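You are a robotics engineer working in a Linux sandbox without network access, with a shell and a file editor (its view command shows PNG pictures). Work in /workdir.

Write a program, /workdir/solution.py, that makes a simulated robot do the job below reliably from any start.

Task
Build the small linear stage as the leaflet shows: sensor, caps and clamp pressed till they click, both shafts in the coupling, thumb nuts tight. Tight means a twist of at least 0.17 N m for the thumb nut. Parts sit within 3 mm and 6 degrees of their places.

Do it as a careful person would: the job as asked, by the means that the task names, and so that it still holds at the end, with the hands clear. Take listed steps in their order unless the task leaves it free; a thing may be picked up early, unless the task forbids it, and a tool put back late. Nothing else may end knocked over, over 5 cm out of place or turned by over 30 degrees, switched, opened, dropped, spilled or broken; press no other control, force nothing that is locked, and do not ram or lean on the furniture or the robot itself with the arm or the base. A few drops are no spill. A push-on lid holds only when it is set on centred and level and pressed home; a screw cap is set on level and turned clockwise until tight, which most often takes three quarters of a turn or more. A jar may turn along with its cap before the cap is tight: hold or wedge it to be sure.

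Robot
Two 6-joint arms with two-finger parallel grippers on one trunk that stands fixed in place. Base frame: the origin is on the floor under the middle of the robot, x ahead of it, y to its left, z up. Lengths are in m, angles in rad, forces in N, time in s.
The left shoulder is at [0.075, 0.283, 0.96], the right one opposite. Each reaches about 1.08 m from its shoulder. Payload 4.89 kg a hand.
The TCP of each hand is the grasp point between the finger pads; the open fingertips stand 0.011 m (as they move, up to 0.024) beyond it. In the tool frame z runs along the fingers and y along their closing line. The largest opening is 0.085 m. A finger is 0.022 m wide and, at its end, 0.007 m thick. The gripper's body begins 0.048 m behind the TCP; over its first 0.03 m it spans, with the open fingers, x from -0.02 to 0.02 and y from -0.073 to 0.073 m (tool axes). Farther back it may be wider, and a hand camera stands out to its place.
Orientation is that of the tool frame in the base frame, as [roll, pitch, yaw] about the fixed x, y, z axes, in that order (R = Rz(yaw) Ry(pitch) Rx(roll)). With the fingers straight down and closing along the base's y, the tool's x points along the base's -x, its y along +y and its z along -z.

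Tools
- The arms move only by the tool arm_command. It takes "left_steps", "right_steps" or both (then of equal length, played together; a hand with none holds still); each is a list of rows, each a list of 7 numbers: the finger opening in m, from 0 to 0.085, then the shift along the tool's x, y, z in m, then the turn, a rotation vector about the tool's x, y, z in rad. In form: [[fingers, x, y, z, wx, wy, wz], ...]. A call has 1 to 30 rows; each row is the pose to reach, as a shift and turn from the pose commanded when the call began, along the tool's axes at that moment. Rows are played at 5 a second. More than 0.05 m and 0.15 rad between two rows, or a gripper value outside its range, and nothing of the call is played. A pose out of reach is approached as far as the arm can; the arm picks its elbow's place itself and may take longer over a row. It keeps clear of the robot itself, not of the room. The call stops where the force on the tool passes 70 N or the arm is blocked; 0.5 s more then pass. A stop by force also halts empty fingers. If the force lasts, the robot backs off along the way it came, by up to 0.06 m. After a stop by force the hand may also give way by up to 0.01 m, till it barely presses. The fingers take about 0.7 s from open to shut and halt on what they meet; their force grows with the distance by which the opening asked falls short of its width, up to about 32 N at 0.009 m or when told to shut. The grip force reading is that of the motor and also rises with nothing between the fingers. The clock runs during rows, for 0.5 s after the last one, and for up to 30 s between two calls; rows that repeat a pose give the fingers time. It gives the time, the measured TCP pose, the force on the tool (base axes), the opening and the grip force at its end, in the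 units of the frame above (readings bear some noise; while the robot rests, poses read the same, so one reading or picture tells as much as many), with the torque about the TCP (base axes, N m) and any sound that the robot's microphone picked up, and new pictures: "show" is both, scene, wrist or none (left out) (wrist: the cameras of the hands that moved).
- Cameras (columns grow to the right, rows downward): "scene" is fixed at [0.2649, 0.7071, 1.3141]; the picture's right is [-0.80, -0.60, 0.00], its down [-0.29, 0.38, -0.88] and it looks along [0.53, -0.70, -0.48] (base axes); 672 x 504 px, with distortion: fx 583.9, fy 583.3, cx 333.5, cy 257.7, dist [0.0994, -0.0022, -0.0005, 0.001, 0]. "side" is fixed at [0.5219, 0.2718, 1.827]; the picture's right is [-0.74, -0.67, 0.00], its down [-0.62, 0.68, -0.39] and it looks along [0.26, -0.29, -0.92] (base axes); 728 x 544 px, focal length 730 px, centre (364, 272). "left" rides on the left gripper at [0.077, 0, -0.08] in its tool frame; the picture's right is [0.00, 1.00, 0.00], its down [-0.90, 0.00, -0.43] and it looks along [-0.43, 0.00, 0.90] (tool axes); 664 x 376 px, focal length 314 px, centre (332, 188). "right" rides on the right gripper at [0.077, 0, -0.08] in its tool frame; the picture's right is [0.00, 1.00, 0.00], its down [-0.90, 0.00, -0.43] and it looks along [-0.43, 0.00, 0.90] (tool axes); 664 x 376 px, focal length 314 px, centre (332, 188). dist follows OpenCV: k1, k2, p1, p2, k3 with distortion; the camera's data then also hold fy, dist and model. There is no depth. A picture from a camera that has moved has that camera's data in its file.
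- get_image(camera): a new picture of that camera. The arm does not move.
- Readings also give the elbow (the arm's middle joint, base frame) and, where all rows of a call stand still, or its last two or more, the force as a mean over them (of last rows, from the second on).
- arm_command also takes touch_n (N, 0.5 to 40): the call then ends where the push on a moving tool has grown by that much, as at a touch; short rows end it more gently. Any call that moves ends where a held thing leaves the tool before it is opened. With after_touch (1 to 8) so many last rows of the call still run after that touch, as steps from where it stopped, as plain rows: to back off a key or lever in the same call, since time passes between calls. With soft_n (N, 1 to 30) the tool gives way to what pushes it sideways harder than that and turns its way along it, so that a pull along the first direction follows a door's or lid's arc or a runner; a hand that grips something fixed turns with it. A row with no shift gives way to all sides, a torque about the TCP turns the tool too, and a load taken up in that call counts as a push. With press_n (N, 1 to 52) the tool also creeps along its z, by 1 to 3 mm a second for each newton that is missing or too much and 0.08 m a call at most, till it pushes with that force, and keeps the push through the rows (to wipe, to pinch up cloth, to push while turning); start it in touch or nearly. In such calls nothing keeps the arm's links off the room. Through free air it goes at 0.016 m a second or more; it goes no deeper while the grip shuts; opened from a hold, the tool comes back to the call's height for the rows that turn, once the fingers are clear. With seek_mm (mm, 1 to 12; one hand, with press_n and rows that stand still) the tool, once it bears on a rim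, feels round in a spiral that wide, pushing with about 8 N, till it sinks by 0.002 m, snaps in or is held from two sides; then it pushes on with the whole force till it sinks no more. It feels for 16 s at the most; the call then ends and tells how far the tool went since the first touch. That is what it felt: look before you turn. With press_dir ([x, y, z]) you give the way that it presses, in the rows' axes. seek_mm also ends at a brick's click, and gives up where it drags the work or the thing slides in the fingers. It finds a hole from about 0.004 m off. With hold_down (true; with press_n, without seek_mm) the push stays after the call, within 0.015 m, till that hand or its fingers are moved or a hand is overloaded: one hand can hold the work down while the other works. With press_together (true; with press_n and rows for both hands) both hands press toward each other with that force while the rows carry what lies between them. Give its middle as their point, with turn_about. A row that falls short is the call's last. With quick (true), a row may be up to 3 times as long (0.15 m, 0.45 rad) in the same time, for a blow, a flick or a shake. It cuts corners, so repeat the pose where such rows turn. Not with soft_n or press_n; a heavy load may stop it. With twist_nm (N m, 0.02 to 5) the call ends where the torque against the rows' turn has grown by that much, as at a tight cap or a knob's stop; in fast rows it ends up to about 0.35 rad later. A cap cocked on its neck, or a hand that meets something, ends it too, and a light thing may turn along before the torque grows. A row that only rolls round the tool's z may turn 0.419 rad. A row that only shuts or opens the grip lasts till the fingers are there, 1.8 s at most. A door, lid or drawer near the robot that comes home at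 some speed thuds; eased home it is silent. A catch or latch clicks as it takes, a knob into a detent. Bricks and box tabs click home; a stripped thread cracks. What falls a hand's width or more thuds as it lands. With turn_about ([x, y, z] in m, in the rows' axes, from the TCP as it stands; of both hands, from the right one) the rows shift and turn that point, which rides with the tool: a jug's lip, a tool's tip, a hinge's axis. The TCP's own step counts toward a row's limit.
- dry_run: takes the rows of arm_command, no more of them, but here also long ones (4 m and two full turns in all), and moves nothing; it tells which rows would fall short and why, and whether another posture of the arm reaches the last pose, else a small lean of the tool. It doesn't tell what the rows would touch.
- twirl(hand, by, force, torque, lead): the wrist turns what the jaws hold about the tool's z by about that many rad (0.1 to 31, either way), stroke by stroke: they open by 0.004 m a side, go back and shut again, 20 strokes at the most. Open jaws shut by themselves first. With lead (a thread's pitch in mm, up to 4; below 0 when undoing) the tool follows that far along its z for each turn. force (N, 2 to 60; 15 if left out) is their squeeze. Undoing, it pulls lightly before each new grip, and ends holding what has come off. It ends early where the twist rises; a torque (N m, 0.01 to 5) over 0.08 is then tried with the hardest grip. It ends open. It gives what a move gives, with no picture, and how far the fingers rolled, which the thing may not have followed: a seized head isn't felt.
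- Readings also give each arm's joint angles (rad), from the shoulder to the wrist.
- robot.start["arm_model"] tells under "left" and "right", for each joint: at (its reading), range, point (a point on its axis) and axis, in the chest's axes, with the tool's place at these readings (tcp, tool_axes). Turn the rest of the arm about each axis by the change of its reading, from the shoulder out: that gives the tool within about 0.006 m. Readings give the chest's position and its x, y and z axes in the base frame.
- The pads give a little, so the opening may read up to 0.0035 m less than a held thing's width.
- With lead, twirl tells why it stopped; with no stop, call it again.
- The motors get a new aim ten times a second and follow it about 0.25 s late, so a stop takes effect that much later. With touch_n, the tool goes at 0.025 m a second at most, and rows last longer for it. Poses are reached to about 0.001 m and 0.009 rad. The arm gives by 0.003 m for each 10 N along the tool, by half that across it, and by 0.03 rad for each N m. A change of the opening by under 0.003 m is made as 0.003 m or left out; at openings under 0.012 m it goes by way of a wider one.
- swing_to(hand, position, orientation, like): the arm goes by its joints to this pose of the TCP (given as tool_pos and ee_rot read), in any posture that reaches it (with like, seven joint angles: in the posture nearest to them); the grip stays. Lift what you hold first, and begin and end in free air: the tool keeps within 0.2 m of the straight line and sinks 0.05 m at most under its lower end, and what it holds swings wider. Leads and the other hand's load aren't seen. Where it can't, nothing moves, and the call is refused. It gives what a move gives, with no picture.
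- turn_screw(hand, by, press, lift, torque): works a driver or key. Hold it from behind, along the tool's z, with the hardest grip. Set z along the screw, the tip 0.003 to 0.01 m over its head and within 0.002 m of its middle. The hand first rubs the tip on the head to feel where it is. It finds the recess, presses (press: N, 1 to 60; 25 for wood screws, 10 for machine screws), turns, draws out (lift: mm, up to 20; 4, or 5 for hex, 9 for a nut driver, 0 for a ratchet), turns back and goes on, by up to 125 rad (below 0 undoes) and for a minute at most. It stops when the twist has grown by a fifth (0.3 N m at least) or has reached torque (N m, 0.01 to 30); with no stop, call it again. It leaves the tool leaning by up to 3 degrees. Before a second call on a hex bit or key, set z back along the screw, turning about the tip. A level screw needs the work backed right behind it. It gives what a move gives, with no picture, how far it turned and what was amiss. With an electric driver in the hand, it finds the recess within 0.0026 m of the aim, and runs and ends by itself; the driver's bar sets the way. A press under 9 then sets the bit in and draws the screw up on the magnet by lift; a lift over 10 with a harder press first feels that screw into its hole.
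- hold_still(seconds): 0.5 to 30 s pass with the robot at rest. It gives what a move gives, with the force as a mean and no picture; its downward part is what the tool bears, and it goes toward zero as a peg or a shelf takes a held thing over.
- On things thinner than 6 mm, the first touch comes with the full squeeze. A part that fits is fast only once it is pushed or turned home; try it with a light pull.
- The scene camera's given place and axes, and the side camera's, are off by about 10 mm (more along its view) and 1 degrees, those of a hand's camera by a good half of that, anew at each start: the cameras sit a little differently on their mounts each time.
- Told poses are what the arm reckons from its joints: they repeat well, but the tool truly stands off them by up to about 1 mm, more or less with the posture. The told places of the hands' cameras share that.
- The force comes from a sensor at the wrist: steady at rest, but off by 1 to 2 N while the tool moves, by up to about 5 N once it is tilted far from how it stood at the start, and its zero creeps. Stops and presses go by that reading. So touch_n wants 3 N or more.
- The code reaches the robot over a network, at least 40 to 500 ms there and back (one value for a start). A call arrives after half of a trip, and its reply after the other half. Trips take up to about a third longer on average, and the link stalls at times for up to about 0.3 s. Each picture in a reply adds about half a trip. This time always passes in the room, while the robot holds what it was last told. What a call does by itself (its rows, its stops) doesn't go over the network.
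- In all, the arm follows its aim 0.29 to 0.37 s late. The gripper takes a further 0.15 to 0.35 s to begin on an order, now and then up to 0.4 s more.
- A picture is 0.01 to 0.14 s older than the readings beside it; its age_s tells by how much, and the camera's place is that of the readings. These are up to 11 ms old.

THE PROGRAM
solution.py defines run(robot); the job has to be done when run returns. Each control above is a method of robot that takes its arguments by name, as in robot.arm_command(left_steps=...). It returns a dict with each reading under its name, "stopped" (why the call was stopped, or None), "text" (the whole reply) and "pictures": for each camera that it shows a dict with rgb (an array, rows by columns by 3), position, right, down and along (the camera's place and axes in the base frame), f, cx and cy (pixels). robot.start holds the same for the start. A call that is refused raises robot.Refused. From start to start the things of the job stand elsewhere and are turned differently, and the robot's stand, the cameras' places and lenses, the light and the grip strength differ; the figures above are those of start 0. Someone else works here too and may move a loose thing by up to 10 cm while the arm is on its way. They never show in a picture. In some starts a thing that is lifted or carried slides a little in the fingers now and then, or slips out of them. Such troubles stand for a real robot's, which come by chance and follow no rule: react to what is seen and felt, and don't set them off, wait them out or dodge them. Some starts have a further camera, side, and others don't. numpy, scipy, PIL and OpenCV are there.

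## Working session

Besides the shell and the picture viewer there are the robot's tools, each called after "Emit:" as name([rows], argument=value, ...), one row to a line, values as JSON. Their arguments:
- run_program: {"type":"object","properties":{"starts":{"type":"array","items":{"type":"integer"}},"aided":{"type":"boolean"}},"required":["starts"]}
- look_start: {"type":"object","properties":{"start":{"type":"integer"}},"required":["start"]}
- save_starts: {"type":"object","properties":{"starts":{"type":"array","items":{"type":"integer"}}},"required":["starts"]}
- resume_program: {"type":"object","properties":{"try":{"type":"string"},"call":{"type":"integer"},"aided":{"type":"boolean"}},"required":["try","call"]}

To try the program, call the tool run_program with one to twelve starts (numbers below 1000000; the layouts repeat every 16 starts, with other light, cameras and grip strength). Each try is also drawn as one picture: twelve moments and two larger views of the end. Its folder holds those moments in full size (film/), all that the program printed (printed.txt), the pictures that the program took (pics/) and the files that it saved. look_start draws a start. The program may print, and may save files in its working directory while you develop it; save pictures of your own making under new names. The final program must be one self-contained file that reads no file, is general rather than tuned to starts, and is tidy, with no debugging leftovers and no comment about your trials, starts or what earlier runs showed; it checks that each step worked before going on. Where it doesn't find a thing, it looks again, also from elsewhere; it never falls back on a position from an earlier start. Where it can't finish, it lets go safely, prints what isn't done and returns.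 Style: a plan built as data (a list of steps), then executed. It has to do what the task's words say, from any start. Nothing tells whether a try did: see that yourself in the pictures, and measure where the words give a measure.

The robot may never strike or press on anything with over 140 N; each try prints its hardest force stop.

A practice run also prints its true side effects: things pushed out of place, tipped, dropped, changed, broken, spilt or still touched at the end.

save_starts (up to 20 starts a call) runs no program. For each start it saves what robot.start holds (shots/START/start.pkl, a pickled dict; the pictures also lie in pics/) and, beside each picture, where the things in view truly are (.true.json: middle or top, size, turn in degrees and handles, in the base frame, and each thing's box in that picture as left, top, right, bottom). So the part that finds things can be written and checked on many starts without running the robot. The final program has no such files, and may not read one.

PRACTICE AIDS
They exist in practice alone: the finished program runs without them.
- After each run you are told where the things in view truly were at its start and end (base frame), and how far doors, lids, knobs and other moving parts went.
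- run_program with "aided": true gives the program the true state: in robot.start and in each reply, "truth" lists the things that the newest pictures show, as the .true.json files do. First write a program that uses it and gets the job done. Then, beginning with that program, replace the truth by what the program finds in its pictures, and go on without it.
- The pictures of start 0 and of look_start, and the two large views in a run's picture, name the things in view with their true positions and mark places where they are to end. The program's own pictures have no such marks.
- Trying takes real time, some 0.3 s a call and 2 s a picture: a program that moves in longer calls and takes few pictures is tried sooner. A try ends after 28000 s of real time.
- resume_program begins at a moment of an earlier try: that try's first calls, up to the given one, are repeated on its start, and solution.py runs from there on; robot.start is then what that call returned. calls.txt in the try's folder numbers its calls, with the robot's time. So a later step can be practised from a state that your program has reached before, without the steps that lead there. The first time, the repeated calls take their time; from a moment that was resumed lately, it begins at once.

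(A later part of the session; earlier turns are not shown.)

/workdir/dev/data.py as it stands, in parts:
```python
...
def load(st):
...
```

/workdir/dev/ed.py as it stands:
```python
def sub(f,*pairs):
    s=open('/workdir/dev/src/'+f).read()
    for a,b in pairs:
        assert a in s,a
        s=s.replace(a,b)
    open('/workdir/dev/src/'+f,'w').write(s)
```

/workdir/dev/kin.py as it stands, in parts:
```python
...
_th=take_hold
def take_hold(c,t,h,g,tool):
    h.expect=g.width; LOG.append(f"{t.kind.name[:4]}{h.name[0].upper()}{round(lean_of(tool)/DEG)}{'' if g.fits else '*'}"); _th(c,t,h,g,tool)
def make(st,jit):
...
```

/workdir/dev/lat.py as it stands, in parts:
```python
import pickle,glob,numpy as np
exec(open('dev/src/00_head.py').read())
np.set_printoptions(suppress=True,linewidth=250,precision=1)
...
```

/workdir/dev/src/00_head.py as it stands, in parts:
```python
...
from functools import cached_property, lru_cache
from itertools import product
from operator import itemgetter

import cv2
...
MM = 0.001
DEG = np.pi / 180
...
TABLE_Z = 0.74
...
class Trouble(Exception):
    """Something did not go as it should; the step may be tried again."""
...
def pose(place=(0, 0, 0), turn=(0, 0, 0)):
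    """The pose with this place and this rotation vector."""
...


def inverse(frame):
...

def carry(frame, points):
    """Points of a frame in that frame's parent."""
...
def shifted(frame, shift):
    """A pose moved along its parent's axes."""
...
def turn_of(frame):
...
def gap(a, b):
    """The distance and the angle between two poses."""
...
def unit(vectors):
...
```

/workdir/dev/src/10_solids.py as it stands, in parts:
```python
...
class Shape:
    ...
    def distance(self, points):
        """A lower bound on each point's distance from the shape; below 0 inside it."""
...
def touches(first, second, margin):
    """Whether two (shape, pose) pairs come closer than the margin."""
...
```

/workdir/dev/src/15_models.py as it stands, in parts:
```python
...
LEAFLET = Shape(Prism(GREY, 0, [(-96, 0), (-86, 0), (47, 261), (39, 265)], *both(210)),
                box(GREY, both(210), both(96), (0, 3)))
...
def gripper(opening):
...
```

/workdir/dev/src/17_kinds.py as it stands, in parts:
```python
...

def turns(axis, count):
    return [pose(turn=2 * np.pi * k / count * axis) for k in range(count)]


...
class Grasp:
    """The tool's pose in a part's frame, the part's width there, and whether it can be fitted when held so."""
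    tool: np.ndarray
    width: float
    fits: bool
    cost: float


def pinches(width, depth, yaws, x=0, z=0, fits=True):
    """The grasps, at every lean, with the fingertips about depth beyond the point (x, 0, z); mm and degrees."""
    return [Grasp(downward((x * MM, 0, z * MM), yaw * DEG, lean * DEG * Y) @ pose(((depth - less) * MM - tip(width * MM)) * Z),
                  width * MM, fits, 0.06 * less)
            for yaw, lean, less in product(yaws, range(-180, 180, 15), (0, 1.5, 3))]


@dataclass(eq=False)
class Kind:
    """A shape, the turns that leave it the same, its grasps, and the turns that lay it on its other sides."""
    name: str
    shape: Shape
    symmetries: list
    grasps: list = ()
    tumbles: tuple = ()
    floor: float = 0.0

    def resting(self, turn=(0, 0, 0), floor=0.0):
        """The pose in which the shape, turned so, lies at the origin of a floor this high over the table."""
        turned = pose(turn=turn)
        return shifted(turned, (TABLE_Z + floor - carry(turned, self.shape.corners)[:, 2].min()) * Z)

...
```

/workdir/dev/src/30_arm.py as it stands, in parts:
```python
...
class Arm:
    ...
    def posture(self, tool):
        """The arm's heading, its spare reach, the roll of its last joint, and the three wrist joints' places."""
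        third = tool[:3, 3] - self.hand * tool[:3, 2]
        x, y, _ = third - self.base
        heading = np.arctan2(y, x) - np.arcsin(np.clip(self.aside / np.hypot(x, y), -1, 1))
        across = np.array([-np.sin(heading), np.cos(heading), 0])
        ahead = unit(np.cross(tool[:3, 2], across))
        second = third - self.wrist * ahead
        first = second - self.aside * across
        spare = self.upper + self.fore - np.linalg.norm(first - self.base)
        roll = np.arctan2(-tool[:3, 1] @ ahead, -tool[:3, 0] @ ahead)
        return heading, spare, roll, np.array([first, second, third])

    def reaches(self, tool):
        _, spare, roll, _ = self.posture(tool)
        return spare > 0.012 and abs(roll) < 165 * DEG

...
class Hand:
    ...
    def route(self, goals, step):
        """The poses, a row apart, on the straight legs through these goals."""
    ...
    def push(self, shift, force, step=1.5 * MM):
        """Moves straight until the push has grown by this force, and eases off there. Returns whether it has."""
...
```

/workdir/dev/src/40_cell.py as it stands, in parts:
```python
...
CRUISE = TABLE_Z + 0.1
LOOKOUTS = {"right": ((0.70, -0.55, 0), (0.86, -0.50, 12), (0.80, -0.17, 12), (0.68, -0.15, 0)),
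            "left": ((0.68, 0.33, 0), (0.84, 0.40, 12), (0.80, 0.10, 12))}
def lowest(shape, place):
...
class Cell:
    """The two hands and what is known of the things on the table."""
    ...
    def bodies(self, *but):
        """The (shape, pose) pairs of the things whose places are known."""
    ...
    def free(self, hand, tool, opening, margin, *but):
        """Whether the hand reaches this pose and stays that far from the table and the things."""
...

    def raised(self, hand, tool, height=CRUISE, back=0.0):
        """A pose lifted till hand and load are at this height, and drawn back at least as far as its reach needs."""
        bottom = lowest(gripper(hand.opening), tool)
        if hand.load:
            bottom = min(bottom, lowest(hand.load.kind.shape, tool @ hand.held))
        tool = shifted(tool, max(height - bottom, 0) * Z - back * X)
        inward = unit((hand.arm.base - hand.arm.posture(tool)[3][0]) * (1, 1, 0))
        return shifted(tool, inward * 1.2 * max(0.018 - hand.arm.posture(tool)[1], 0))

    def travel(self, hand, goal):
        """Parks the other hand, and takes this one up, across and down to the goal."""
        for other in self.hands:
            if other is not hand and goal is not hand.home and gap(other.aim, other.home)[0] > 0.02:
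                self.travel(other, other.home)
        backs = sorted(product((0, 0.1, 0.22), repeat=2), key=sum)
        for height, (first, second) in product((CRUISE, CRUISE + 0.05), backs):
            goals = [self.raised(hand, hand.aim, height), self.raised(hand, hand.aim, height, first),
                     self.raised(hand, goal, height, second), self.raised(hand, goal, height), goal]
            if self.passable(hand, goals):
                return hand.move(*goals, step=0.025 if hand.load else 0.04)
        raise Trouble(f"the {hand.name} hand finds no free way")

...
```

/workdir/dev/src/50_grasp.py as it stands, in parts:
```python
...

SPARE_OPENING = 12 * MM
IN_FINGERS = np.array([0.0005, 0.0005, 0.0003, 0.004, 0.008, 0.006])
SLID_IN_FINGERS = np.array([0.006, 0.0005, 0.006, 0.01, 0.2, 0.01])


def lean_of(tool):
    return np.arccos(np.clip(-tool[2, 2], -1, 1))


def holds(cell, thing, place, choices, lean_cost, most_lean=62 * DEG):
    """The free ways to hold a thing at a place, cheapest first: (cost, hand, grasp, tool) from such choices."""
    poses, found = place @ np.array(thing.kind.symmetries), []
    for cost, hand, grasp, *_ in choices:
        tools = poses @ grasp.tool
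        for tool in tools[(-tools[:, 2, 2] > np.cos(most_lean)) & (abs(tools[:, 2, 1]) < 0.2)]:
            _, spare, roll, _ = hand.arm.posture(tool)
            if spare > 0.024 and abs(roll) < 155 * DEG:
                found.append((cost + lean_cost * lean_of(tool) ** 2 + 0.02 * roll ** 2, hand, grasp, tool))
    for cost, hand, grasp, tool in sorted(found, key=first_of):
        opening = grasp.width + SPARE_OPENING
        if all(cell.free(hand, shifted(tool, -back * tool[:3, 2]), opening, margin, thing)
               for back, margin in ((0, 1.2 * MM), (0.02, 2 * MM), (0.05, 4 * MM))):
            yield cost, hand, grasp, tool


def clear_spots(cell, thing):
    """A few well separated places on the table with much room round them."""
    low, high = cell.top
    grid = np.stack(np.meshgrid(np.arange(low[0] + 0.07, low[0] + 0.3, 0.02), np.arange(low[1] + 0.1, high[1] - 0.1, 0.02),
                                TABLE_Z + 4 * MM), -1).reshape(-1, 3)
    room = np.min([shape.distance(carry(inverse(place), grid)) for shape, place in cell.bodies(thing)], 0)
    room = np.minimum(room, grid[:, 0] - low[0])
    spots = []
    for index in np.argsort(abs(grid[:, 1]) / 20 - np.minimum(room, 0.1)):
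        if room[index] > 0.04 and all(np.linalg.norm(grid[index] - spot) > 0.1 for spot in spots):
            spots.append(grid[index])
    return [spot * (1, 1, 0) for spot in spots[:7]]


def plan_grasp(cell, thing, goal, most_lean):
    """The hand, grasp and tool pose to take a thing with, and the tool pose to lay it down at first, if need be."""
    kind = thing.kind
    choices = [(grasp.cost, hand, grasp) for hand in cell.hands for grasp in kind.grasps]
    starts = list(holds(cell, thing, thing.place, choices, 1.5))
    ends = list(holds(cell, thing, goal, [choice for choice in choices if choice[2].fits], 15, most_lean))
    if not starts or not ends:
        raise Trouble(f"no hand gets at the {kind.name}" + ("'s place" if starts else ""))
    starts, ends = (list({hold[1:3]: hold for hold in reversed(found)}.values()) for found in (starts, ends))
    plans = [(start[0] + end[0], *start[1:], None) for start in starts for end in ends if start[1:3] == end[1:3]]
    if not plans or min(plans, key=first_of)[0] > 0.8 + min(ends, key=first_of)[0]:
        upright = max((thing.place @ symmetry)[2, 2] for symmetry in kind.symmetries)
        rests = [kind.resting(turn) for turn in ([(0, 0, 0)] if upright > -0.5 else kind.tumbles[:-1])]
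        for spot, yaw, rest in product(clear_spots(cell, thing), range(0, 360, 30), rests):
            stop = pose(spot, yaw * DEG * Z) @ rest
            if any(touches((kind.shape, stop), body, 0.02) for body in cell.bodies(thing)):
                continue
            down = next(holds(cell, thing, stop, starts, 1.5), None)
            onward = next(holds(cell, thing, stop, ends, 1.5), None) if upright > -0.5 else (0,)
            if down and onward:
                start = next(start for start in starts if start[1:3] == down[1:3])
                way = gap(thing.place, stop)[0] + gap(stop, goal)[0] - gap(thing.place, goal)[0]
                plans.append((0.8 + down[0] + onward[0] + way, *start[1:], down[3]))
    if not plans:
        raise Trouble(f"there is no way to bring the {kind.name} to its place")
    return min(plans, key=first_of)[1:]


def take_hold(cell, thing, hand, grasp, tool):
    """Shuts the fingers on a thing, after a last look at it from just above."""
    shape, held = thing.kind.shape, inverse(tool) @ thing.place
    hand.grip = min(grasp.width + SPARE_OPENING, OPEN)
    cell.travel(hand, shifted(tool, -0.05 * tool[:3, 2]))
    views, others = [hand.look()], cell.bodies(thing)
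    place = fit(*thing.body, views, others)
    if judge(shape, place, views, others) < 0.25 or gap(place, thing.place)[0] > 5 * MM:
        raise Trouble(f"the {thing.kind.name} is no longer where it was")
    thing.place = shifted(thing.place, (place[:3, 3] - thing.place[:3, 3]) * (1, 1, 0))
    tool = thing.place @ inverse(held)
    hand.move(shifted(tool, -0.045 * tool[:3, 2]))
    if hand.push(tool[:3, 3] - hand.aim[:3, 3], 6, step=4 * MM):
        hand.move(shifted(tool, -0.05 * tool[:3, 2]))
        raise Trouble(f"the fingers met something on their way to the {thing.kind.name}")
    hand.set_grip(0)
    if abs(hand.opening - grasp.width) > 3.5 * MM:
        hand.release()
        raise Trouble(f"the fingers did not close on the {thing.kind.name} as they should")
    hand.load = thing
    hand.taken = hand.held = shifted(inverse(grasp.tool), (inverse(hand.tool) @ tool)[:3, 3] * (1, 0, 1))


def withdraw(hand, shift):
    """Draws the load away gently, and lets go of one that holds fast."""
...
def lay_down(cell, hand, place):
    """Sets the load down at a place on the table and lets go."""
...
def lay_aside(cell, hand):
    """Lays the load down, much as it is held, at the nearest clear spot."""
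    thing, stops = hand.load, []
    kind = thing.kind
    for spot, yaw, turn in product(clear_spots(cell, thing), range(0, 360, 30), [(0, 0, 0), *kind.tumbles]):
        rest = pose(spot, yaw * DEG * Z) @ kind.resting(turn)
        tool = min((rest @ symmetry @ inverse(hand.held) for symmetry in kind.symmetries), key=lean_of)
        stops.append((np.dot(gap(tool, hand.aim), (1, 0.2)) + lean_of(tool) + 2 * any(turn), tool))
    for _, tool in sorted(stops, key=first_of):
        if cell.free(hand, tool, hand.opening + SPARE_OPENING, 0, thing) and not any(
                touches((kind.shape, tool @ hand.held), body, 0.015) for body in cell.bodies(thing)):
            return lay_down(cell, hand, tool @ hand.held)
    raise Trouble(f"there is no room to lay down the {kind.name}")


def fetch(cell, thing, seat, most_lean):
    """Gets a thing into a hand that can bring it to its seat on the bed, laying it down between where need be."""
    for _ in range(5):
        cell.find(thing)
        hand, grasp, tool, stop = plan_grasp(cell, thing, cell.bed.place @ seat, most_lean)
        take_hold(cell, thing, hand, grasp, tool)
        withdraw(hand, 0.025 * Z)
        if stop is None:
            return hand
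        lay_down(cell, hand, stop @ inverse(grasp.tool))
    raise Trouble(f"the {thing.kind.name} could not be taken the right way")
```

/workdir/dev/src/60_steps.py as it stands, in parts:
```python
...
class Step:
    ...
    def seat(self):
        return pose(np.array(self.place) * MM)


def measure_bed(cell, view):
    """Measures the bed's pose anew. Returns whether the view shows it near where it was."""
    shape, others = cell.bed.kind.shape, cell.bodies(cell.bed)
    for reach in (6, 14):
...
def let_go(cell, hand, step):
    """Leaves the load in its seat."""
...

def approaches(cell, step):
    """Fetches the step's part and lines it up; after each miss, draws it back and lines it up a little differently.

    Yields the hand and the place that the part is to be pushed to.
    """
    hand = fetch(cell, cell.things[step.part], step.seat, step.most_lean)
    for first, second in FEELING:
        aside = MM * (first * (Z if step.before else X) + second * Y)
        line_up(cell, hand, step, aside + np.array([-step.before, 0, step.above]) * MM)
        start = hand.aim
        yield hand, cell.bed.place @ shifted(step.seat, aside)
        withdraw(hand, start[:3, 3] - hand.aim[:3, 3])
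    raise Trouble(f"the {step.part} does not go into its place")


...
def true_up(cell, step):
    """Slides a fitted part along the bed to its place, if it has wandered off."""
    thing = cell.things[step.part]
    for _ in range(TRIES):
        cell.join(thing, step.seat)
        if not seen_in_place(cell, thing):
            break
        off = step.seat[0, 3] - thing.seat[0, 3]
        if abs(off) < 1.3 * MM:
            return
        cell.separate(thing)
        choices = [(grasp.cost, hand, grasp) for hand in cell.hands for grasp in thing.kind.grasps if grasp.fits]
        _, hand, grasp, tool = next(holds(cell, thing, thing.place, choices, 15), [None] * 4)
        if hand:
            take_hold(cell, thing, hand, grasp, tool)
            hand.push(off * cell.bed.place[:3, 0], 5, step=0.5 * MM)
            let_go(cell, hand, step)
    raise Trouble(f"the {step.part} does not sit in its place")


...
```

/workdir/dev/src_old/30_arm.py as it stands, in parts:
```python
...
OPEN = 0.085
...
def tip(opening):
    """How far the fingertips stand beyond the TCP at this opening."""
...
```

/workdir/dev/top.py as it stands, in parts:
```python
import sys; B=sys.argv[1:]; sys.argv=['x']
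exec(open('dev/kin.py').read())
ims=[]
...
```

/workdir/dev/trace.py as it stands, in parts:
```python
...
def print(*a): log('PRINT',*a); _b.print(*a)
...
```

Emit:
run_program(starts=[0], aided=true)

```text
start 0: the program ran to its end; ended at 8 s after 62 calls; force stops 0; side effects: none; picture: runs/013_start0/film.png
truly, at the start (base frame, m): stage bed middle [0.881, -0.032, 0.778], turned -92.0 degrees; small carriage middle [0.889, -0.509, 0.767], turned 44.0 degrees; lead screw middle [0.781, 0.061, 0.751], turned 82.0 degrees; shaft coupling middle [0.97, 0.284, 0.757], turned -145.0 degrees; stepper motor middle [0.686, -0.052, 0.761], turned -79.0 degrees; stage plate middle [0.909, 0.36, 0.761], turned -63.0 degrees; limit sensor middle [0.686, -0.186, 0.755], turned -38.0 degrees; bearing cap middle [0.773, -0.226, 0.748], turned 75.0 degrees; bearing cap middle [1.015, -0.392, 0.748], turned 55.0 degrees; motor clamp middle [0.707, 0.045, 0.748], turned 10.0 degrees; thumb nut middle [0.839, -0.4, 0.749], turned 75.0 degrees; thumb nut middle [0.721, -0.432, 0.749], turned 19.0 degrees; parts rest middle [0.929, 0.32, 0.748], turned -63.0 degrees
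truly, at the end (base frame, m): stage bed middle [0.881, -0.032, 0.778], turned -92.0 degrees; small carriage middle [0.889, -0.509, 0.767], turned 44.0 degrees; lead screw middle [0.781, 0.061, 0.751], turned 82.0 degrees; shaft coupling middle [0.97, 0.284, 0.757], turned -145.0 degrees; stepper motor middle [0.686, -0.052, 0.761], turned -79.0 degrees; stage plate middle [0.909, 0.36, 0.761], turned -63.0 degrees; limit sensor middle [0.686, -0.186, 0.755], turned -38.0 degrees; bearing cap middle [0.773, -0.226, 0.748], turned 75.0 degrees; bearing cap middle [1.015, -0.392, 0.748], turned 55.0 degrees; motor clamp middle [0.707, 0.045, 0.748], turned 10.0 degrees; thumb nut middle [0.839, -0.4, 0.749], turned 75.0 degrees; thumb nut middle [0.721, -0.432, 0.749], turned 19.0 degrees; parts rest middle [0.929, 0.32, 0.748], turned -63.0 degrees
right 0 0 0.9816 -0.0046
right -0.4 0 0.89 -0.0043
right 0 0.5 1.0937 -0.0035
left 0 0 0.9823 -0.0045
left -0.4 0 0.8914 -0.0054
left 0 0.5 1.0944 -0.0035
every row is in reach
left hand would fall short: row 1 (row 1: joint 3 at its end (1 is at the shoulder); short by 0.004 m and 0.0 rad; no clear posture reaches the last pose from here)
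{'base': array([0.1, 0.4, 1. ]), 'upper': np.float64(0.42498268087768626), 'fore': np.float64(0.392025484632661), 'hand': np.float64(0.2420185036681807), 'wrist': np.float64(0.10005400472431812), 'aside': np.float64(-0.13399333)}
```

```bash
cd /workdir; export OMP_NUM_THREADS=1; python3 dev/top.py 0 0 2 4 6 7 8 10 13 14 15 12 1
```

```text
(no output)
```

View /workdir/dev/m1.png

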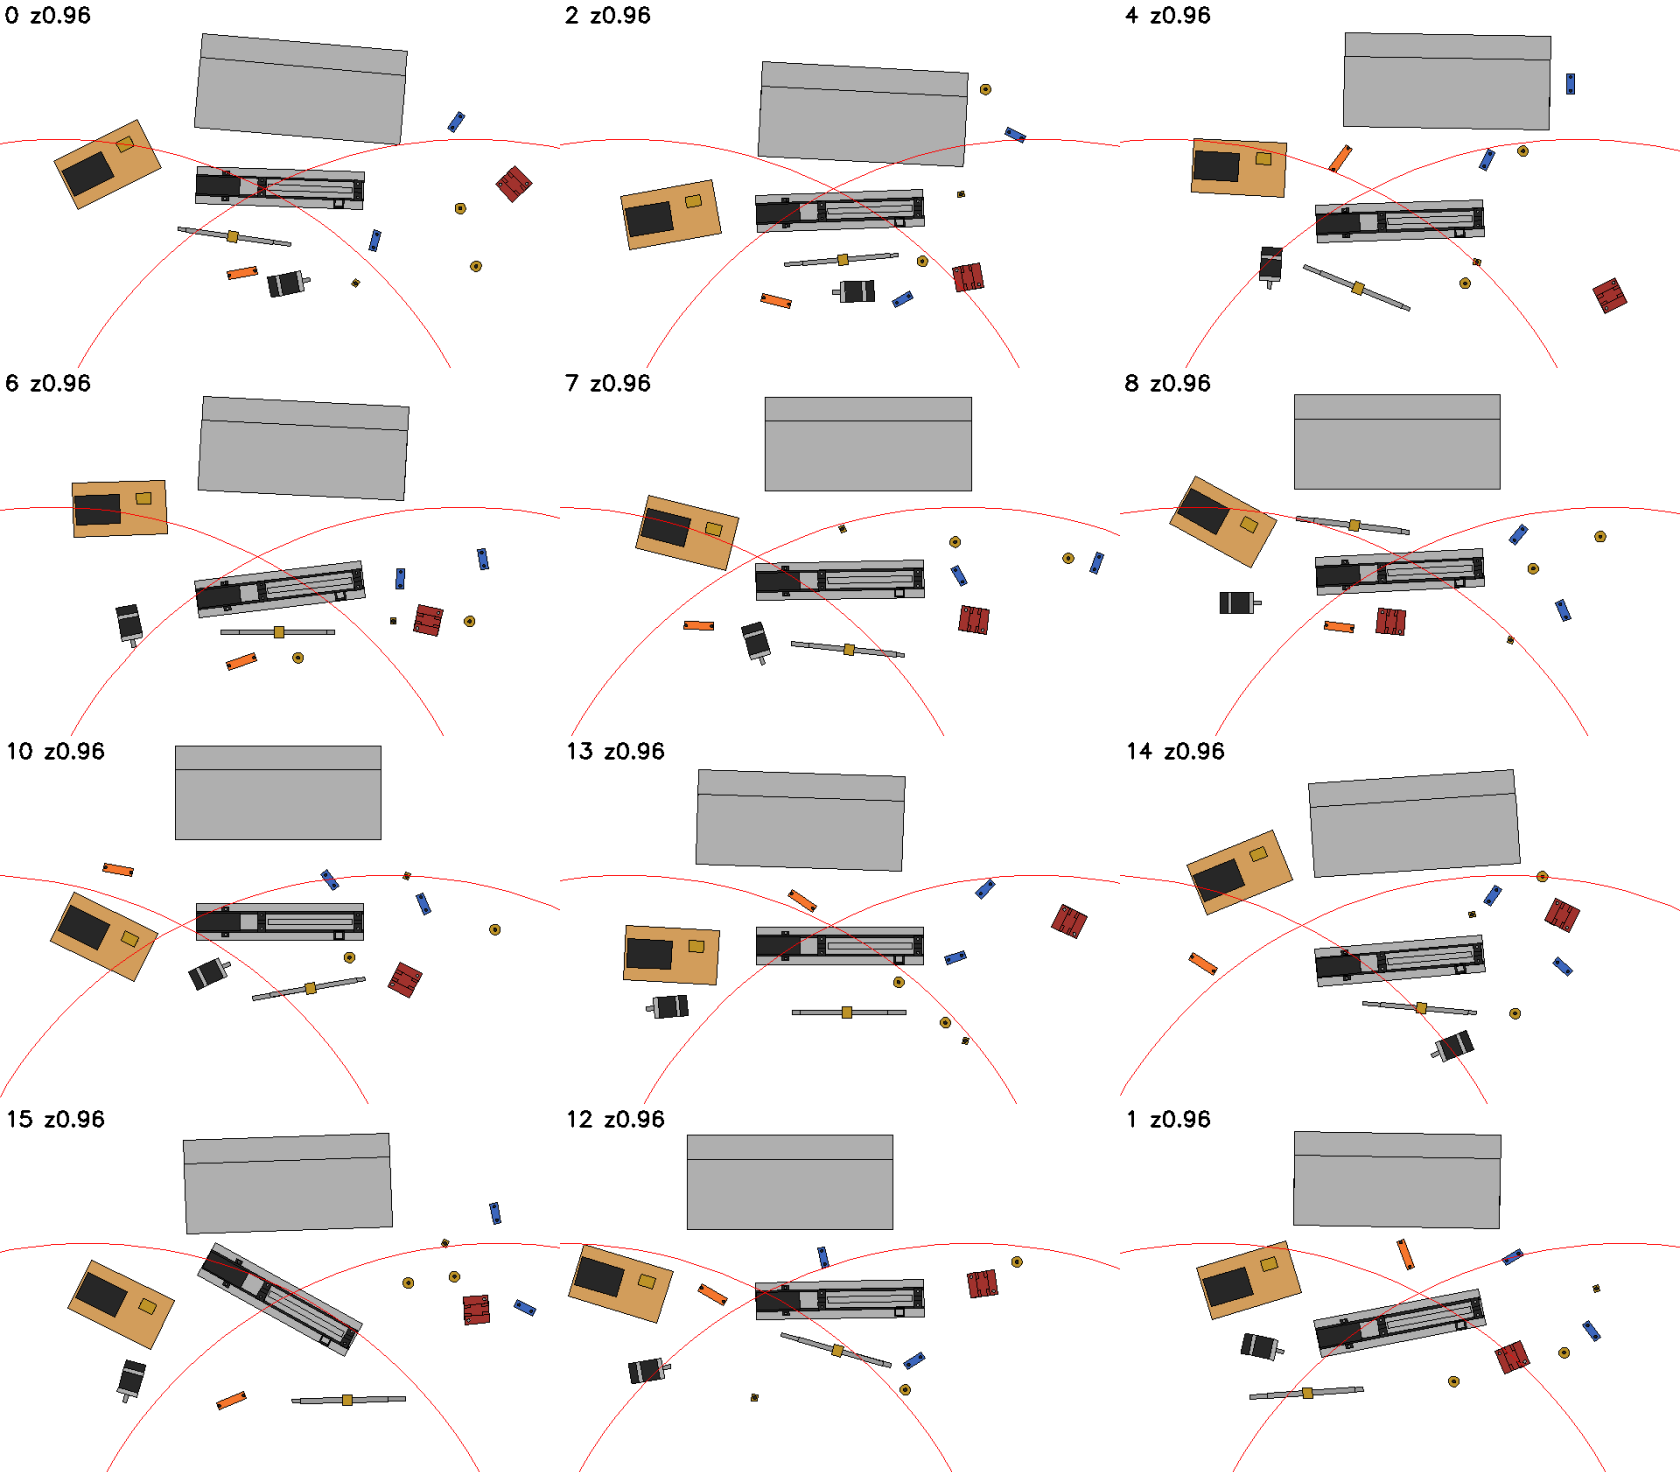

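```bash
cd /workdir; cp -r dev/src dev/src_v2; cat > /tmp/e.py <<'EOF'
exec(open('dev/ed.py').read())
sub('00_head.py',('from itertools import product\nfrom operator import itemgetter\n','from itertools import islice, product\nfrom operator import itemgetter\nfrom typing import NamedTuple\n'))
sub('17_kinds.py',('''    """The tool's pose in a part's frame, the part's width there, and whether it can be fitted when held so."""
    tool: np.ndarray
    width: float
    fits: bool
    cost: float
''','''    """The tool's pose in a part's frame, the part's width there, and whether it can be fitted when held so.

    Where the pads are askew to the part's faces, the part takes up more than its width, by slack.
    """
    tool: np.ndarray
    width: float
    fits: bool
    cost: float
    slack: float = 0.0

    @property
    def opening(self):
        return min(self.width + self.slack + SPARE_OPENING, OPEN)

    def askew(self, cant, skew):
        """This grasp turned about the fingertips: canted about the tool's x and skewed about its z."""
        end = pose((tip(self.width) - 4 * MM) * Z)
        deeper = pose(self.width / 2 * abs(np.sin(cant)) * Z)
        angle = np.hypot(cant, skew)
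        return Grasp(self.tool @ end @ pose(turn=(cant, 0, skew)) @ inverse(end) @ deeper, self.width, False,
                     self.cost + 5 * angle, (self.width + 0.02 * np.sin(angle)) / np.cos(angle) - self.width)
'''),('def turns(axis','SPARE_OPENING = 12 * MM\nUPRIGHT = (0, 0, 0)\n\n\ndef turns(axis'),('def resting(self, turn=(0, 0, 0)','def resting(self, turn=UPRIGHT'))
sub('30_arm.py',('''        """The arm's heading, its spare reach, the roll of its last joint, and the three wrist joints' places."""
        third = tool[:3, 3] - self.hand * tool[:3, 2]
        x, y, _ = third - self.base
''','''        """For one tool pose or many: the arm's heading, spare reach, last joint's roll and wrist joints' places."""
        third = tool[..., :3, 3] - self.hand * tool[..., :3, 2]
        x, y, _ = (third - self.base).T
'''),('np.cos(heading), 0])\n        ahead = unit(np.cross(tool[:3, 2], across))','np.cos(heading), 0 * heading]).T\n        ahead = unit(np.cross(tool[..., :3, 2], across))'),
('np.linalg.norm(first - self.base)\n        roll = np.arctan2(-tool[:3, 1] @ ahead, -tool[:3, 0] @ ahead)','np.linalg.norm(first - self.base, axis=-1)\n        roll = np.arctan2(-np.sum(tool[..., :3, 1] * ahead, -1), -np.sum(tool[..., :3, 0] * ahead, -1))'),
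('spare > 0.012 and','spare > 0.005 and'))
sub('40_cell.py',('max(0.018 - hand','max(0.011 - hand'))
s=open('dev/src/50_grasp.py').read()
a=s.index('def holds'); b=s.index('def clear_spots'); c=s.index('def plan_grasp'); d=s.index('def take_hold')
s=s[:a].replace('SPARE_OPENING = 12 * MM\n','')+'''class Hold(NamedTuple):
    """A way to hold a thing: with which hand and grasp and, for the thing at some place, at which tool pose."""
    cost: float
    hand: Hand
    grasp: Grasp
    tool: np.ndarray = None


def choices(cell, grasps):
    return [Hold(grasp.cost, hand, grasp) for grasp in grasps for hand in cell.hands]


def holds(cell, thing, place, options, lean_cost=1.5, most_lean=62 * DEG):
    """Those of the options that are free and in reach for a thing at this place, cheapest first."""
    poses, found, given = place @ np.array(thing.kind.symmetries), [], set()
    for hand in {option.hand for option in options}:
        own = [option for option in options if option.hand is hand]
        tools = (poses @ np.array([option.grasp.tool for option in own])[:, None]).reshape(-1, 4, 4)
        _, spare, roll, _ = hand.arm.posture(tools)
        costs = lean_cost * lean_of(tools) ** 2 + 0.02 * roll ** 2 + 10 * np.maximum(0.03 - spare, 0)
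        for index in np.flatnonzero((lean_of(tools) < most_lean) & (spare > 0.012) & (abs(roll) < 155 * DEG)):
            option = own[index // len(poses)]
            found.append(Hold(option.cost + costs[index], hand, option.grasp, tools[index]))
    for hold in sorted(found, key=first_of):
        keys = {(hold.hand, hold.grasp), (hold.hand, *hold.tool.round(4).ravel())}
        if given.isdisjoint(keys):
            given.add((hold.hand, *hold.tool.round(4).ravel()))
            if all(cell.free(hold.hand, hold.tool @ pose(-back * Z), hold.grasp.opening, margin, thing)
                   for back, margin in ((0, 1.2 * MM), (0.02, 2 * MM), (0.05, 4 * MM))):
                given |= keys
                yield hold


def far_holds(cell, thing):
    """A few holds on a thing that is hard to get at. They are askew to its faces, and do for bringing it nearer."""
    kind, grasps = thing.kind, []
    for grasp, cant, skew in product(kind.grasps, np.arange(-5, 6) * 7 * DEG, np.arange(-5, 6) * 7 * DEG):
        if lean_of(thing.place @ grasp.tool) < 80 * DEG and np.hypot(cant, skew) < min(0.012 / grasp.width, 0.65):
            askew = grasp.askew(cant, skew)
            swing = thing.place[2, :3] @ np.cross(grasp.tool[:3, 1], askew.tool[:3, 1])
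            if abs(swing) * kind.shape.radius < 0.02:
                grasps.append(askew)
    return list(islice(holds(cell, thing, thing.place, choices(cell, grasps), most_lean=76 * DEG), 12))


'''+s[b:c]+'''def stopovers(cell, thing, turn, starts, ends):
    """The ways to lay a thing down, turned so, and take it anew: (cost, the first hold, the tool pose at the stop)."""
    for spot, yaw in product(clear_spots(cell, thing), range(0, 360, 30)):
        stop = pose(spot, yaw * DEG * Z) @ thing.kind.resting(turn)
        if not any(touches((thing.kind.shape, stop), body, 0.02) for body in cell.bodies(thing)):
            for down in islice(holds(cell, thing, stop, starts, most_lean=76 * DEG), 1):
                onward = next((hold.cost for hold in holds(cell, thing, stop, ends)), 20)
                way = gap(thing.place, stop)[0] + gap(stop, ends[0].tool)[0] - gap(thing.place, ends[0].tool)[0]
                start = next(start for start in starts if (start.hand, start.grasp) == (down.hand, down.grasp))
                yield STOPOVER + down.cost + onward + way, start, down.tool


def plan_grasp(cell, thing, ends):
    """The hold to take a thing with to come to one of the end holds, and the tool pose at a stopover, if need be."""
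    starts = list(holds(cell, thing, thing.place, choices(cell, thing.kind.grasps))) or far_holds(cell, thing)
    plans = [(start.cost + end.cost, start, None) for start, end in product(starts, ends)
             if (start.hand, start.grasp) == (end.hand, end.grasp)]
    for turn in (UPRIGHT, *thing.kind.tumbles):
        if all(cost > STOPOVER + ends[0].cost for cost, *_ in plans):
            plans += stopovers(cell, thing, turn, starts, ends)
        if plans:
            return min(plans, key=first_of)[1:]
    raise Trouble(f"no hand gets at the {thing.kind.name}")


'''+s[d:]
open('dev/src/50_grasp.py','w').write(s)
sub('50_grasp.py',('np.clip(-tool[2, 2], -1, 1)','np.clip(-tool[..., 2, 2], -1, 1)'),('IN_FINGERS = np.array([0.0005','STOPOVER = 0.8\nIN_FINGERS = np.array([0.0005'),
('def take_hold(cell, thing, hand, grasp, tool):','def take_hold(cell, thing, hold):'),
('    shape, held = thing.kind.shape, inverse(tool) @ thing.place\n    hand.grip = min(grasp.width + SPARE_OPENING, OPEN)','    _, hand, grasp, tool = hold\n    shape, held = thing.kind.shape, inverse(tool) @ thing.place\n    hand.grip = grasp.opening'),
('if abs(hand.opening - grasp.width) > 3.5 * MM:','if not -3.5 * MM < hand.opening - grasp.width < 3.5 * MM + grasp.slack:'),
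('[(0, 0, 0), *kind.tumbles]','(UPRIGHT, *kind.tumbles)'),
('''def fetch(cell, thing, seat, most_lean):
    """Gets a thing into a hand that can bring it to its seat on the bed, laying it down between where need be."""''','''def fetch(cell, thing, ends):
    """Gets a thing into a hand with one of these holds, laying it down between where need be."""'''),
('''        hand, grasp, tool, stop = plan_grasp(cell, thing, cell.bed.place @ seat, most_lean)
        take_hold(cell, thing, hand, grasp, tool)
        withdraw(hand, 0.025 * Z)
        if stop is None:
            return hand
        lay_down(cell, hand, stop @ inverse(grasp.tool))''','''        hold, stop = plan_grasp(cell, thing, ends)
        take_hold(cell, thing, hold)
        withdraw(hold.hand, 0.025 * Z)
        if stop is None:
            return hold.hand
        lay_down(cell, hold.hand, stop @ inverse(hold.grasp.tool))'''))
sub('60_steps.py',('''        return pose(np.array(self.place) * MM)
''','''        return pose(np.array(self.place) * MM)

    @property
    def offset(self):
        return np.array([-self.before, 0, self.above]) * MM
'''),('aside + np.array([-step.before, 0, step.above]) * MM','aside + step.offset'),
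('def approaches(','''def end_holds(cell, step):
    """The holds with which the step's part can be fitted."""
    thing = cell.things[step.part]
    options = choices(cell, [grasp for grasp in thing.kind.grasps if grasp.fits])
    for offset in (step.offset, np.zeros(3)):
        options = list(holds(cell, thing, cell.bed.place @ shifted(step.seat, offset), options, 8, step.most_lean))
    return options


def approaches('''),
('''    hand = fetch(cell, cell.things[step.part], step.seat, step.most_lean)
''','''    ends = end_holds(cell, step)
    if not ends:
        raise Trouble("no end")
    hand = fetch(cell, cell.things[step.part], ends)
'''),
('''        choices = [(grasp.cost, hand, grasp) for hand in cell.hands for grasp in thing.kind.grasps if grasp.fits]
        _, hand, grasp, tool = next(holds(cell, thing, thing.place, choices, 15), [None] * 4)
        if hand:
            take_hold(cell, thing, hand, grasp, tool)
            hand.push(off * cell.bed.place[:3, 0], 5, step=0.5 * MM)
            let_go(cell, hand, step)
''','''        options = choices(cell, [grasp for grasp in thing.kind.grasps if grasp.fits])
        for hold in islice(holds(cell, thing, thing.place, options, 15), 1):
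            take_hold(cell, thing, hold)
            hold.hand.push(off * cell.bed.place[:3, 0], 5, step=0.5 * MM)
            let_go(cell, hold.hand, step)
'''))
k=open('dev/kin.py').read()
k=k.replace('''def take_hold(c,t,h,g,tool):
    h.expect=g.width; LOG.append(f"{t.kind.name[:4]}{h.name[0].upper()}{round(lean_of(tool)/DEG)}{'' if g.fits else '*'}"); _th(c,t,h,g,tool)''','''def take_hold(c,t,hold):
    _,h,g,tool=hold; h.expect=g.width; LOG.append(f"{t.kind.name[:4]}{h.name[0].upper()}{round(lean_of(tool)/DEG)}{'' if g.fits else '*'}"+(f"[askew {g.cost/5/DEG:.0f} cant {np.arcsin(tool[2,1])/DEG:.0f}]" if g.slack else '')); _th(c,t,hold)''')
open('dev/kin.py','w').write(k)
EOF
python3 /tmp/e.py; export OMP_NUM_THREADS=1; (python3 dev/kin.py 0 8 > /tmp/k0 2>&1 & python3 dev/kin.py 8 16 > /tmp/k1 2>&1; wait); cat /tmp/k0 /tmp/k1
```

```text
0 [881. -32.] -92 sensR0 carrR0 screR0 capR15 capR15 capR0 coupL15 motoL0 clamL0 platL0 platR0 nutR0 nutR0 {'rows': 1482} 7 s
1 [817.  39.] -79 sensR0 carrR0 screL0 capR15* capL0 capR0 coupL0 motoL0 clamL30* clamL0 platL0 nutR0 nutR0 {'rows': 1434} 8 s
2 [834. -14.] -88 sensR0 carrR0 screR0 capR15* capR0 capR0 coupL0 motoL0 clamL0 platL0 platR0 nutR45 
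   !!screw_on first nut [1082. -311.  774.]: the right hand finds no free way
    nutR0 {'rows': 1454} 9 s
3 [817.  14.] -89 sensR0 carrL0 screR0 capL0 capR0 coupL0 motoL0 clamR15 clamL0 platL0 nutR0 nutR0 {'rows': 1402} 8 s
4 [813. -58.] -88 sensR0 carrR0 screR0 capR0 
   !!click_in second cap [1093. -406.  748.]: no hand gets at the cap
    coupL0 motoL0 clamL15 clamR0 platL0 platR0 nutR0 nutR0 {'rows': 1312} 9 s
5 [831.  38.] 92 sensR0 sensL0 carrR0 carrL0 screL0 capR0 capR15* capL0 coupL0 motoL0 motoR0 clamL15 platL0 nutR15 nutL0 nutR0 nutL0 {'rows': 1915} 12 s
6 [813. -46.] -83 sensR0 carrR0 screR0 capR0 capR0 coupL15 motoL0 clamR0 platL15 nutR0 nutR0 {'rows': 1227} 7 s
7 [ 831. -168.] -89 sensR0 carrR0 screR0 capR0 capR0 coupL15* coupR15 motoR0 clamR0 platL0 platR0 nutR0 nutR0 {'rows': 1468} 8 s
8 [848.   3.] -87 sensR0 carrR0 screR45 screR0 capR0 capL0 capR0 coupL0 motoL0 clamL0 platL0 platR0 nutR0 nutR0 {'rows': 1683} 9 s
9 [ 874. -179.] -91 sensR0 carrR0 screR0 capR0 capR0 coupL15* coupR15 motoL15 clamL15 clamR0 platL0 platR0 nutR0 nutR0 {'rows': 1524} 8 s
10 [ 885. -200.] -90 sensR15 carrR0 screR0 capR0 capR15* capR0 coupL0* coupR15 motoL30 clamL15* clamR0 platL0 platR0 nutR0 nutR0 {'rows': 1588} 10 s
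11 [846. -91.] -90 sensR15 carrR0 screR0 capR0 capR0 coupL0 motoL0 clamL0 platL0 platR0 nutR0 nutR30 nutR0 {'rows': 1436} 8 s
12 [ 865. -152.] -89 sensR0 carrR0 screR0 capR15 capR0 coupL0* coupR15 motoL15 clamL0* clamR0 platL0 platR0 nutR0 nutR0 {'rows': 1506} 9 s
13 [836. -19.] -90 sensR0 carrR0 screR0 capR0 capR0 coupL0 motoL0 clamL7*[askew 11 cant -7] clamL0 platL0 platR0 nutR0 nutR0 {'rows': 1376} 9 s
14 [ 806. -201.] -85 sensR0 carrR0 screR0 capR0 capR0 coupL45* coupR0 motoR0 clamL0 platL15 platR0 nutR15 nutR0 nutR0 {'rows': 1478} 8 s
15 [865.  27.] -119 sensR15 sensR0 carrR0 screR0 capR0* capL0 capR30 capR0 coupL0 
   !!slide_on motor [704. 330. 761.]: no end
    clamL15 platL0 nutR0 nutR0 {'rows': 1379} 9 s
```

```bash
cd /workdir; ls shots/4/pics; python3 -c "
import cv2,glob,numpy as np
f=sorted(glob.glob('shots/4/pics/*scene.png'))+sorted(glob.glob('shots/2/pics/*scene.png'))
print(f); ims=[cv2.imread(x) for x in f]; h=500
cv2.imwrite('dev/m1.png',np.hstack([cv2.resize(i,(int(i.shape[1]*h/i.shape[0]),h)) for i in ims]))"; grep -n "cap" runs/011_start4/log.txt | tail -8 | cut -c1-200
```

```text
000_left.json
000_left.png
000_left.true.json
000_right.json
000_right.png
000_right.true.json
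000_scene.json
000_scene.png
000_scene.true.json
000_side.json
000_side.png
000_side.true.json
['shots/4/pics/000_scene.png', 'shots/2/pics/000_scene.png']
48:   inspect cap True [1093.8 -406.   748.2][-0.  -0.1 89.9] pic 29  | true err [ 0.8 -0.   0.2] tilt 0 on bed [357.6 267.7   8. ]
49:TROUBLE no hand gets at the cap score 0.06 pic 29 call 92
50:   spot cap False [ 936.  -235.9  749. ][ 0.  -0.  64.1] pics [30]  | true err [-2.   0.1  1. ] tilt 0 on bed [182.3 118.7   8. ]
52:   inspect cap True [1093.4 -406.3  748.3][-0.1 -0.1 90. ] pic 31  | true err [ 0.4 -0.3  0.3] tilt 0 on bed [357.6 267.7   8. ]
53:TROUBLE no hand gets at the cap score 0.02 pic 31 call 96
55:   inspect cap True [1093.4 -406.4  748.3][-0.1 -0.1 89.9] pic 33  | true err [ 0.4 -0.4  0.3] tilt 0 on bed [357.6 267.7   8. ]
56:TROUBLE no hand gets at the cap score 0.02 pic 33 call 100
57:PRINT Not done: first cap: no hand gets at the cap
```

View /workdir/dev/m1.png

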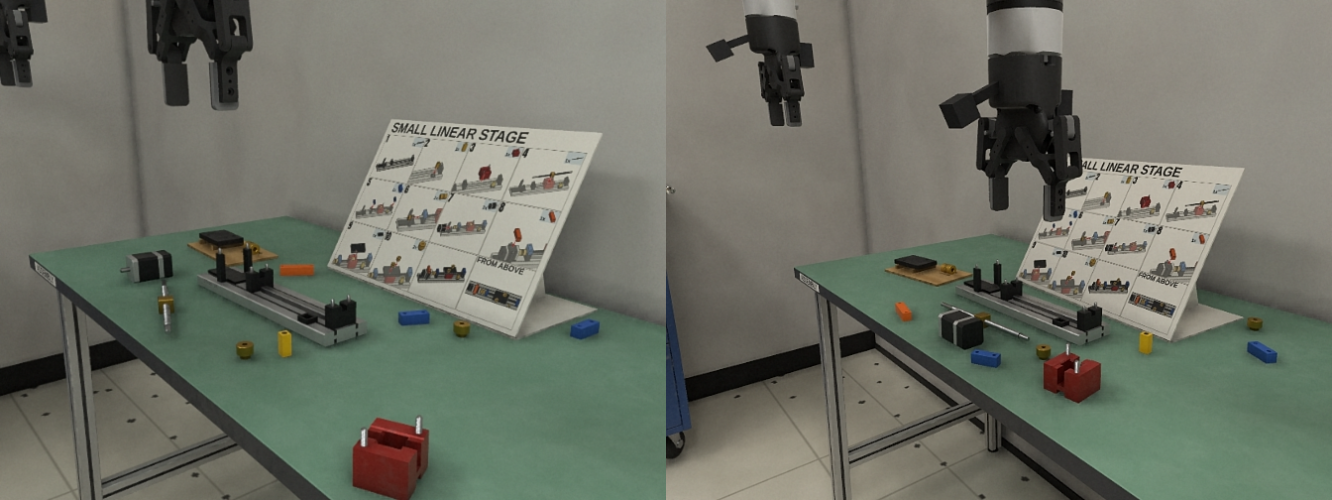

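```bash
cd /workdir; cat > /tmp/d1.py <<'EOF'
import sys; sys.argv=['x']
exec(open('dev/kin.py').read())
c=make(4,0); t=max((c.things['first cap'],c.things['second cap']),key=lambda t:t.place[0,3]); L=c.things['leaflet']
print(carry(inverse(L.place),t.place[:3,3])*1000, turn_of(inverse(L.place)@t.place)/DEG)
out=[]
for g in t.kind.grasps:
  if lean_of(t.place@g.tool)>85*DEG: continue
  for cant,skew in product(np.arange(-6,7)*7,repeat=2):
    a=g.askew(cant*DEG,skew*DEG); tool=t.place@a.tool; h=c.hands[0]
    _,sp,roll,w=h.arm.posture(tool)
    if sp<.012 or abs(roll)>155*DEG: continue
    G=gripper(a.opening); lo=lowest(G,tool)-TABLE_Z
    if lo<-.003: continue
    d=min(LEAFLET.distance(carry(inverse(L.place)@tool,G.cloud)).min(),G.distance(carry(inverse(tool)@L.place,LEAFLET.cloud)).min())
    out.append((round(d*1000,1),round(lo*1000,1),g.width,g.cost,cant,skew,round(lean_of(tool)/DEG),round(roll/DEG),round(a.opening*1000),round(LEAFLET.distance(carry(inverse(L.place),w)).min()*1000),round(w[:,2].min()*1000-740)))
for o in sorted(out)[::-1][:12]: print(*o)
print()
for o in sorted([o for o in out if o[1]>1.2 and np.hypot(o[4],o[5])<38])[::-1][:12]: print(*o)
EOF
OMP_NUM_THREADS=1 python3 /tmp/d1.py
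```

```text
[252.05  -0.6    7.9 ] [  -0.   -0. -179.]
12.4 -2.5 0.016 0.18 28 -21 47 -142 46 142 134
12.0 -1.9 0.016 0.18 35 -21 60 -141 50 168 71
11.5 -2.6 0.016 0.18 28 -14 61 -153 43 157 60
10.7 -2.6 0.016 0.09 35 -21 60 -141 50 168 70
10.1 0.4 0.016 0.18 28 -28 45 -135 49 140 142
8.7 -2.3 0.016 0.18 21 -14 46 -153 39 145 128
8.1 0.3 0.016 0.18 21 -21 45 -146 42 143 134
8.1 -0.8 0.016 0.09 21 -21 45 -146 42 141 133
8.1 -1.9 0.016 0.0 21 -21 45 -146 42 140 132
3.0 -2.7 0.016 0.09 21 -28 44 -139 46 139 138
2.2 -1.6 0.016 0.18 21 -28 44 -139 46 140 140
0.3 -1.5 0.016 0.18 14 -21 44 -149 39 151 132
```

```bash
cd /workdir; python3 - <<'EOF'
exec(open('dev/ed.py').read())
sub('17_kinds.py',('deeper = pose(self.width / 2 * abs(np.sin(cant)) * Z)','deeper = pose(max(self.width / 2 * abs(np.sin(cant)) - 2.5 * MM, 0) * Z)'))
EOF
cat > /tmp/d2.py <<'EOF'
import sys; B=sys.argv[1:]; sys.argv=['x']
src=open('dev/kin.py').read(); i=src.index('if A:'); exec(src[:i]); A=B
def passable(self,hand,goals):
    R=hand.route(goals,.015)
    for i,tool in enumerate(R):
        margin = min(0.012, 0.25 * min(gap(tool, end)[0] for end in (hand.aim, goals[-1])) - 0.01)
        o=max(hand.grip,hand.opening); why=[]
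        if not self.free(hand,tool,o,margin,hand.load):
            _,sp,ro,w=hand.arm.posture(tool)
            why=[round(sp*1000),round(ro/DEG),round((lowest(gripper(o),tool)-TABLE_Z)*1000),round((w[:,2].min()-TABLE_Z)*1000)]+[n for n,t in self.things.items() if t is not hand.load and t.place is not None and touches((gripper(o),tool),t.body,margin)]+['W'+n for n,t in self.things.items() if t is not hand.load and t.place is not None and t.kind.shape.distance(carry(inverse(t.place),w)).min()<.065+2*margin]
        elif hand.load: why=['L'+n for n,t in self.things.items() if t is not hand.load and t.place is not None and touches((hand.load.kind.shape,tool@hand.held),t.body,margin)]
        if why: WHY.append((i,len(R),(tool[:3,3]*1000).round().tolist(),round(margin*1000),why)); return False
    WHY.clear(); return True
WHY=[]; Cell.passable=passable
_tr=Cell.travel
def travel(c,h,g):
    try: _tr(c,h,g)
    except Trouble:
        print('from',(h.aim[:3,3]*1000).round(),'to',(g[:3,3]*1000).round(),round(h.arm.posture(h.aim)[2]/DEG),round(h.arm.posture(g)[2]/DEG),*WHY[::max(1,len(WHY)//6)],sep='\n  '); WHY.clear(); raise
Cell.travel=travel
exec(src[i:])
EOF
export OMP_NUM_THREADS=1; python3 /tmp/d2.py 2 3 & python3 /tmp/d2.py 4 5; wait
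```

```text
from
  [1071. -317.  790.]
  to
  [ 816. -305.  795.]
  -153
  -39
  (3, 29, [1071.0, -317.0, 850.0], 5, [45, -153, 87, 218, 'leaflet'])
  (3, 41, [1071.0, -317.0, 850.0], 5, [45, -153, 87, 218, 'leaflet'])
  (3, 57, [1071.0, -317.0, 850.0], 5, [45, -153, 87, 218, 'leaflet'])
  (4, 37, [1071.0, -317.0, 859.0], 7, [45, -153, 97, 227, 'leaflet'])
  (4, 49, [1071.0, -317.0, 859.0], 7, [45, -153, 97, 227, 'leaflet'])
  (4, 65, [1071.0, -317.0, 859.0], 7, [45, -153, 97, 227, 'leaflet'])
2 [834. -14.] -88 sensR0 carrR0 screR0 capR15* capR0 capR0 coupL0 motoL0 clamL0 platL0 platR0 nutR45 
   !!screw_on first nut [1082. -311.  774.]: the right hand finds no free way
    nutR0 {'rows': 1454} 9 s
4 [813. -58.] -88 sensR0 carrR0 screR0 capR0 capR45*[askew 32 cant -0] capR0 capR0 coupL0 motoL0 clamL15 clamR0 platL0 platR0 nutR0 nutR0 {'rows': 1576} 10 s
```

```bash
cd /workdir; python3 - <<'EOF'
exec(open('dev/ed.py').read())
sub('40_cell.py',('''    def raised(self, hand, tool, height=CRUISE, back=0.0):
        """A pose lifted till hand and load are at this height, and drawn back at least as far as its reach needs."""''',
'''    def raised(self, hand, tool, height=CRUISE, most=1.0):
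        """A pose lifted, by so much at most, till hand and load are at this height, and drawn back into reach."""'''),
('max(height - bottom, 0) * Z - back * X)','np.clip(height - bottom, 0, most) * Z)'),
('''        backs = sorted(product((0, 0.1, 0.22), repeat=2), key=sum)
        for height, (first, second) in product((CRUISE, CRUISE + 0.05), backs):
            goals = [self.raised(hand, hand.aim, height), self.raised(hand, hand.aim, height, first),
                     self.raised(hand, goal, height, second), self.raised(hand, goal, height), goal]
''','''        detours = sorted(product(DETOURS, repeat=2), key=np.linalg.norm)
        for (first, second), height in product(detours, (CRUISE, CRUISE + 0.05)):
            goals = [self.raised(hand, hand.aim, height, 0.03), self.raised(hand, shifted(hand.aim, first), height),
                     self.raised(hand, shifted(goal, second), height), self.raised(hand, goal, height, 0.03), goal]
'''),('LOOKOUTS = {','DETOURS = np.array([(0, 0, 0), (-10, 0, 0), (-22, 0, 0), (-3, 5, 0), (-3, -5, 0), (-16, 9, 0), (-16, -9, 0)]) / 100\nLOOKOUTS = {'))
EOF
export OMP_NUM_THREADS=1; (python3 /tmp/d2.py 0 40 .1 q > /tmp/k0 2>&1 & python3 /tmp/d2.py 40 80 .1 q > /tmp/k1 2>&1; wait); cat /tmp/k0 /tmp/k1 | grep -v '^ *{' | cut -c1-150
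```

```text
15 [865.  27.] -119 
   !!slide_on motor [704. 330. 761.]: no end
40 [862.  40.] -91 
   !!screw_on second nut [ 990. -368.  749.]: no end
42 [ 898. -139.] -106 
   !!slide_on motor [ 773. -122.  761.]: no end
46 [ 796. -160.] -83 
   !!slide_on coupling [1058.   19.  751.]: no hand gets at the coupling
50 [881.  20.] -94 
   !!screw_on second nut [ 697. -197.  749.]: no end
52 [870. -26.] -76 
   !!screw_on second nut [ 686. -191.  749.]: no end
63 [865.  27.] -119 
   !!slide_on motor [682. 262. 761.]: no end
72 [865. -28.] -75 
   !!screw_on second nut [ 854. -462.  749.]: no end
74 [ 930. -118.] -104 
   !!slide_on motor [723. -16. 761.]: no end
```

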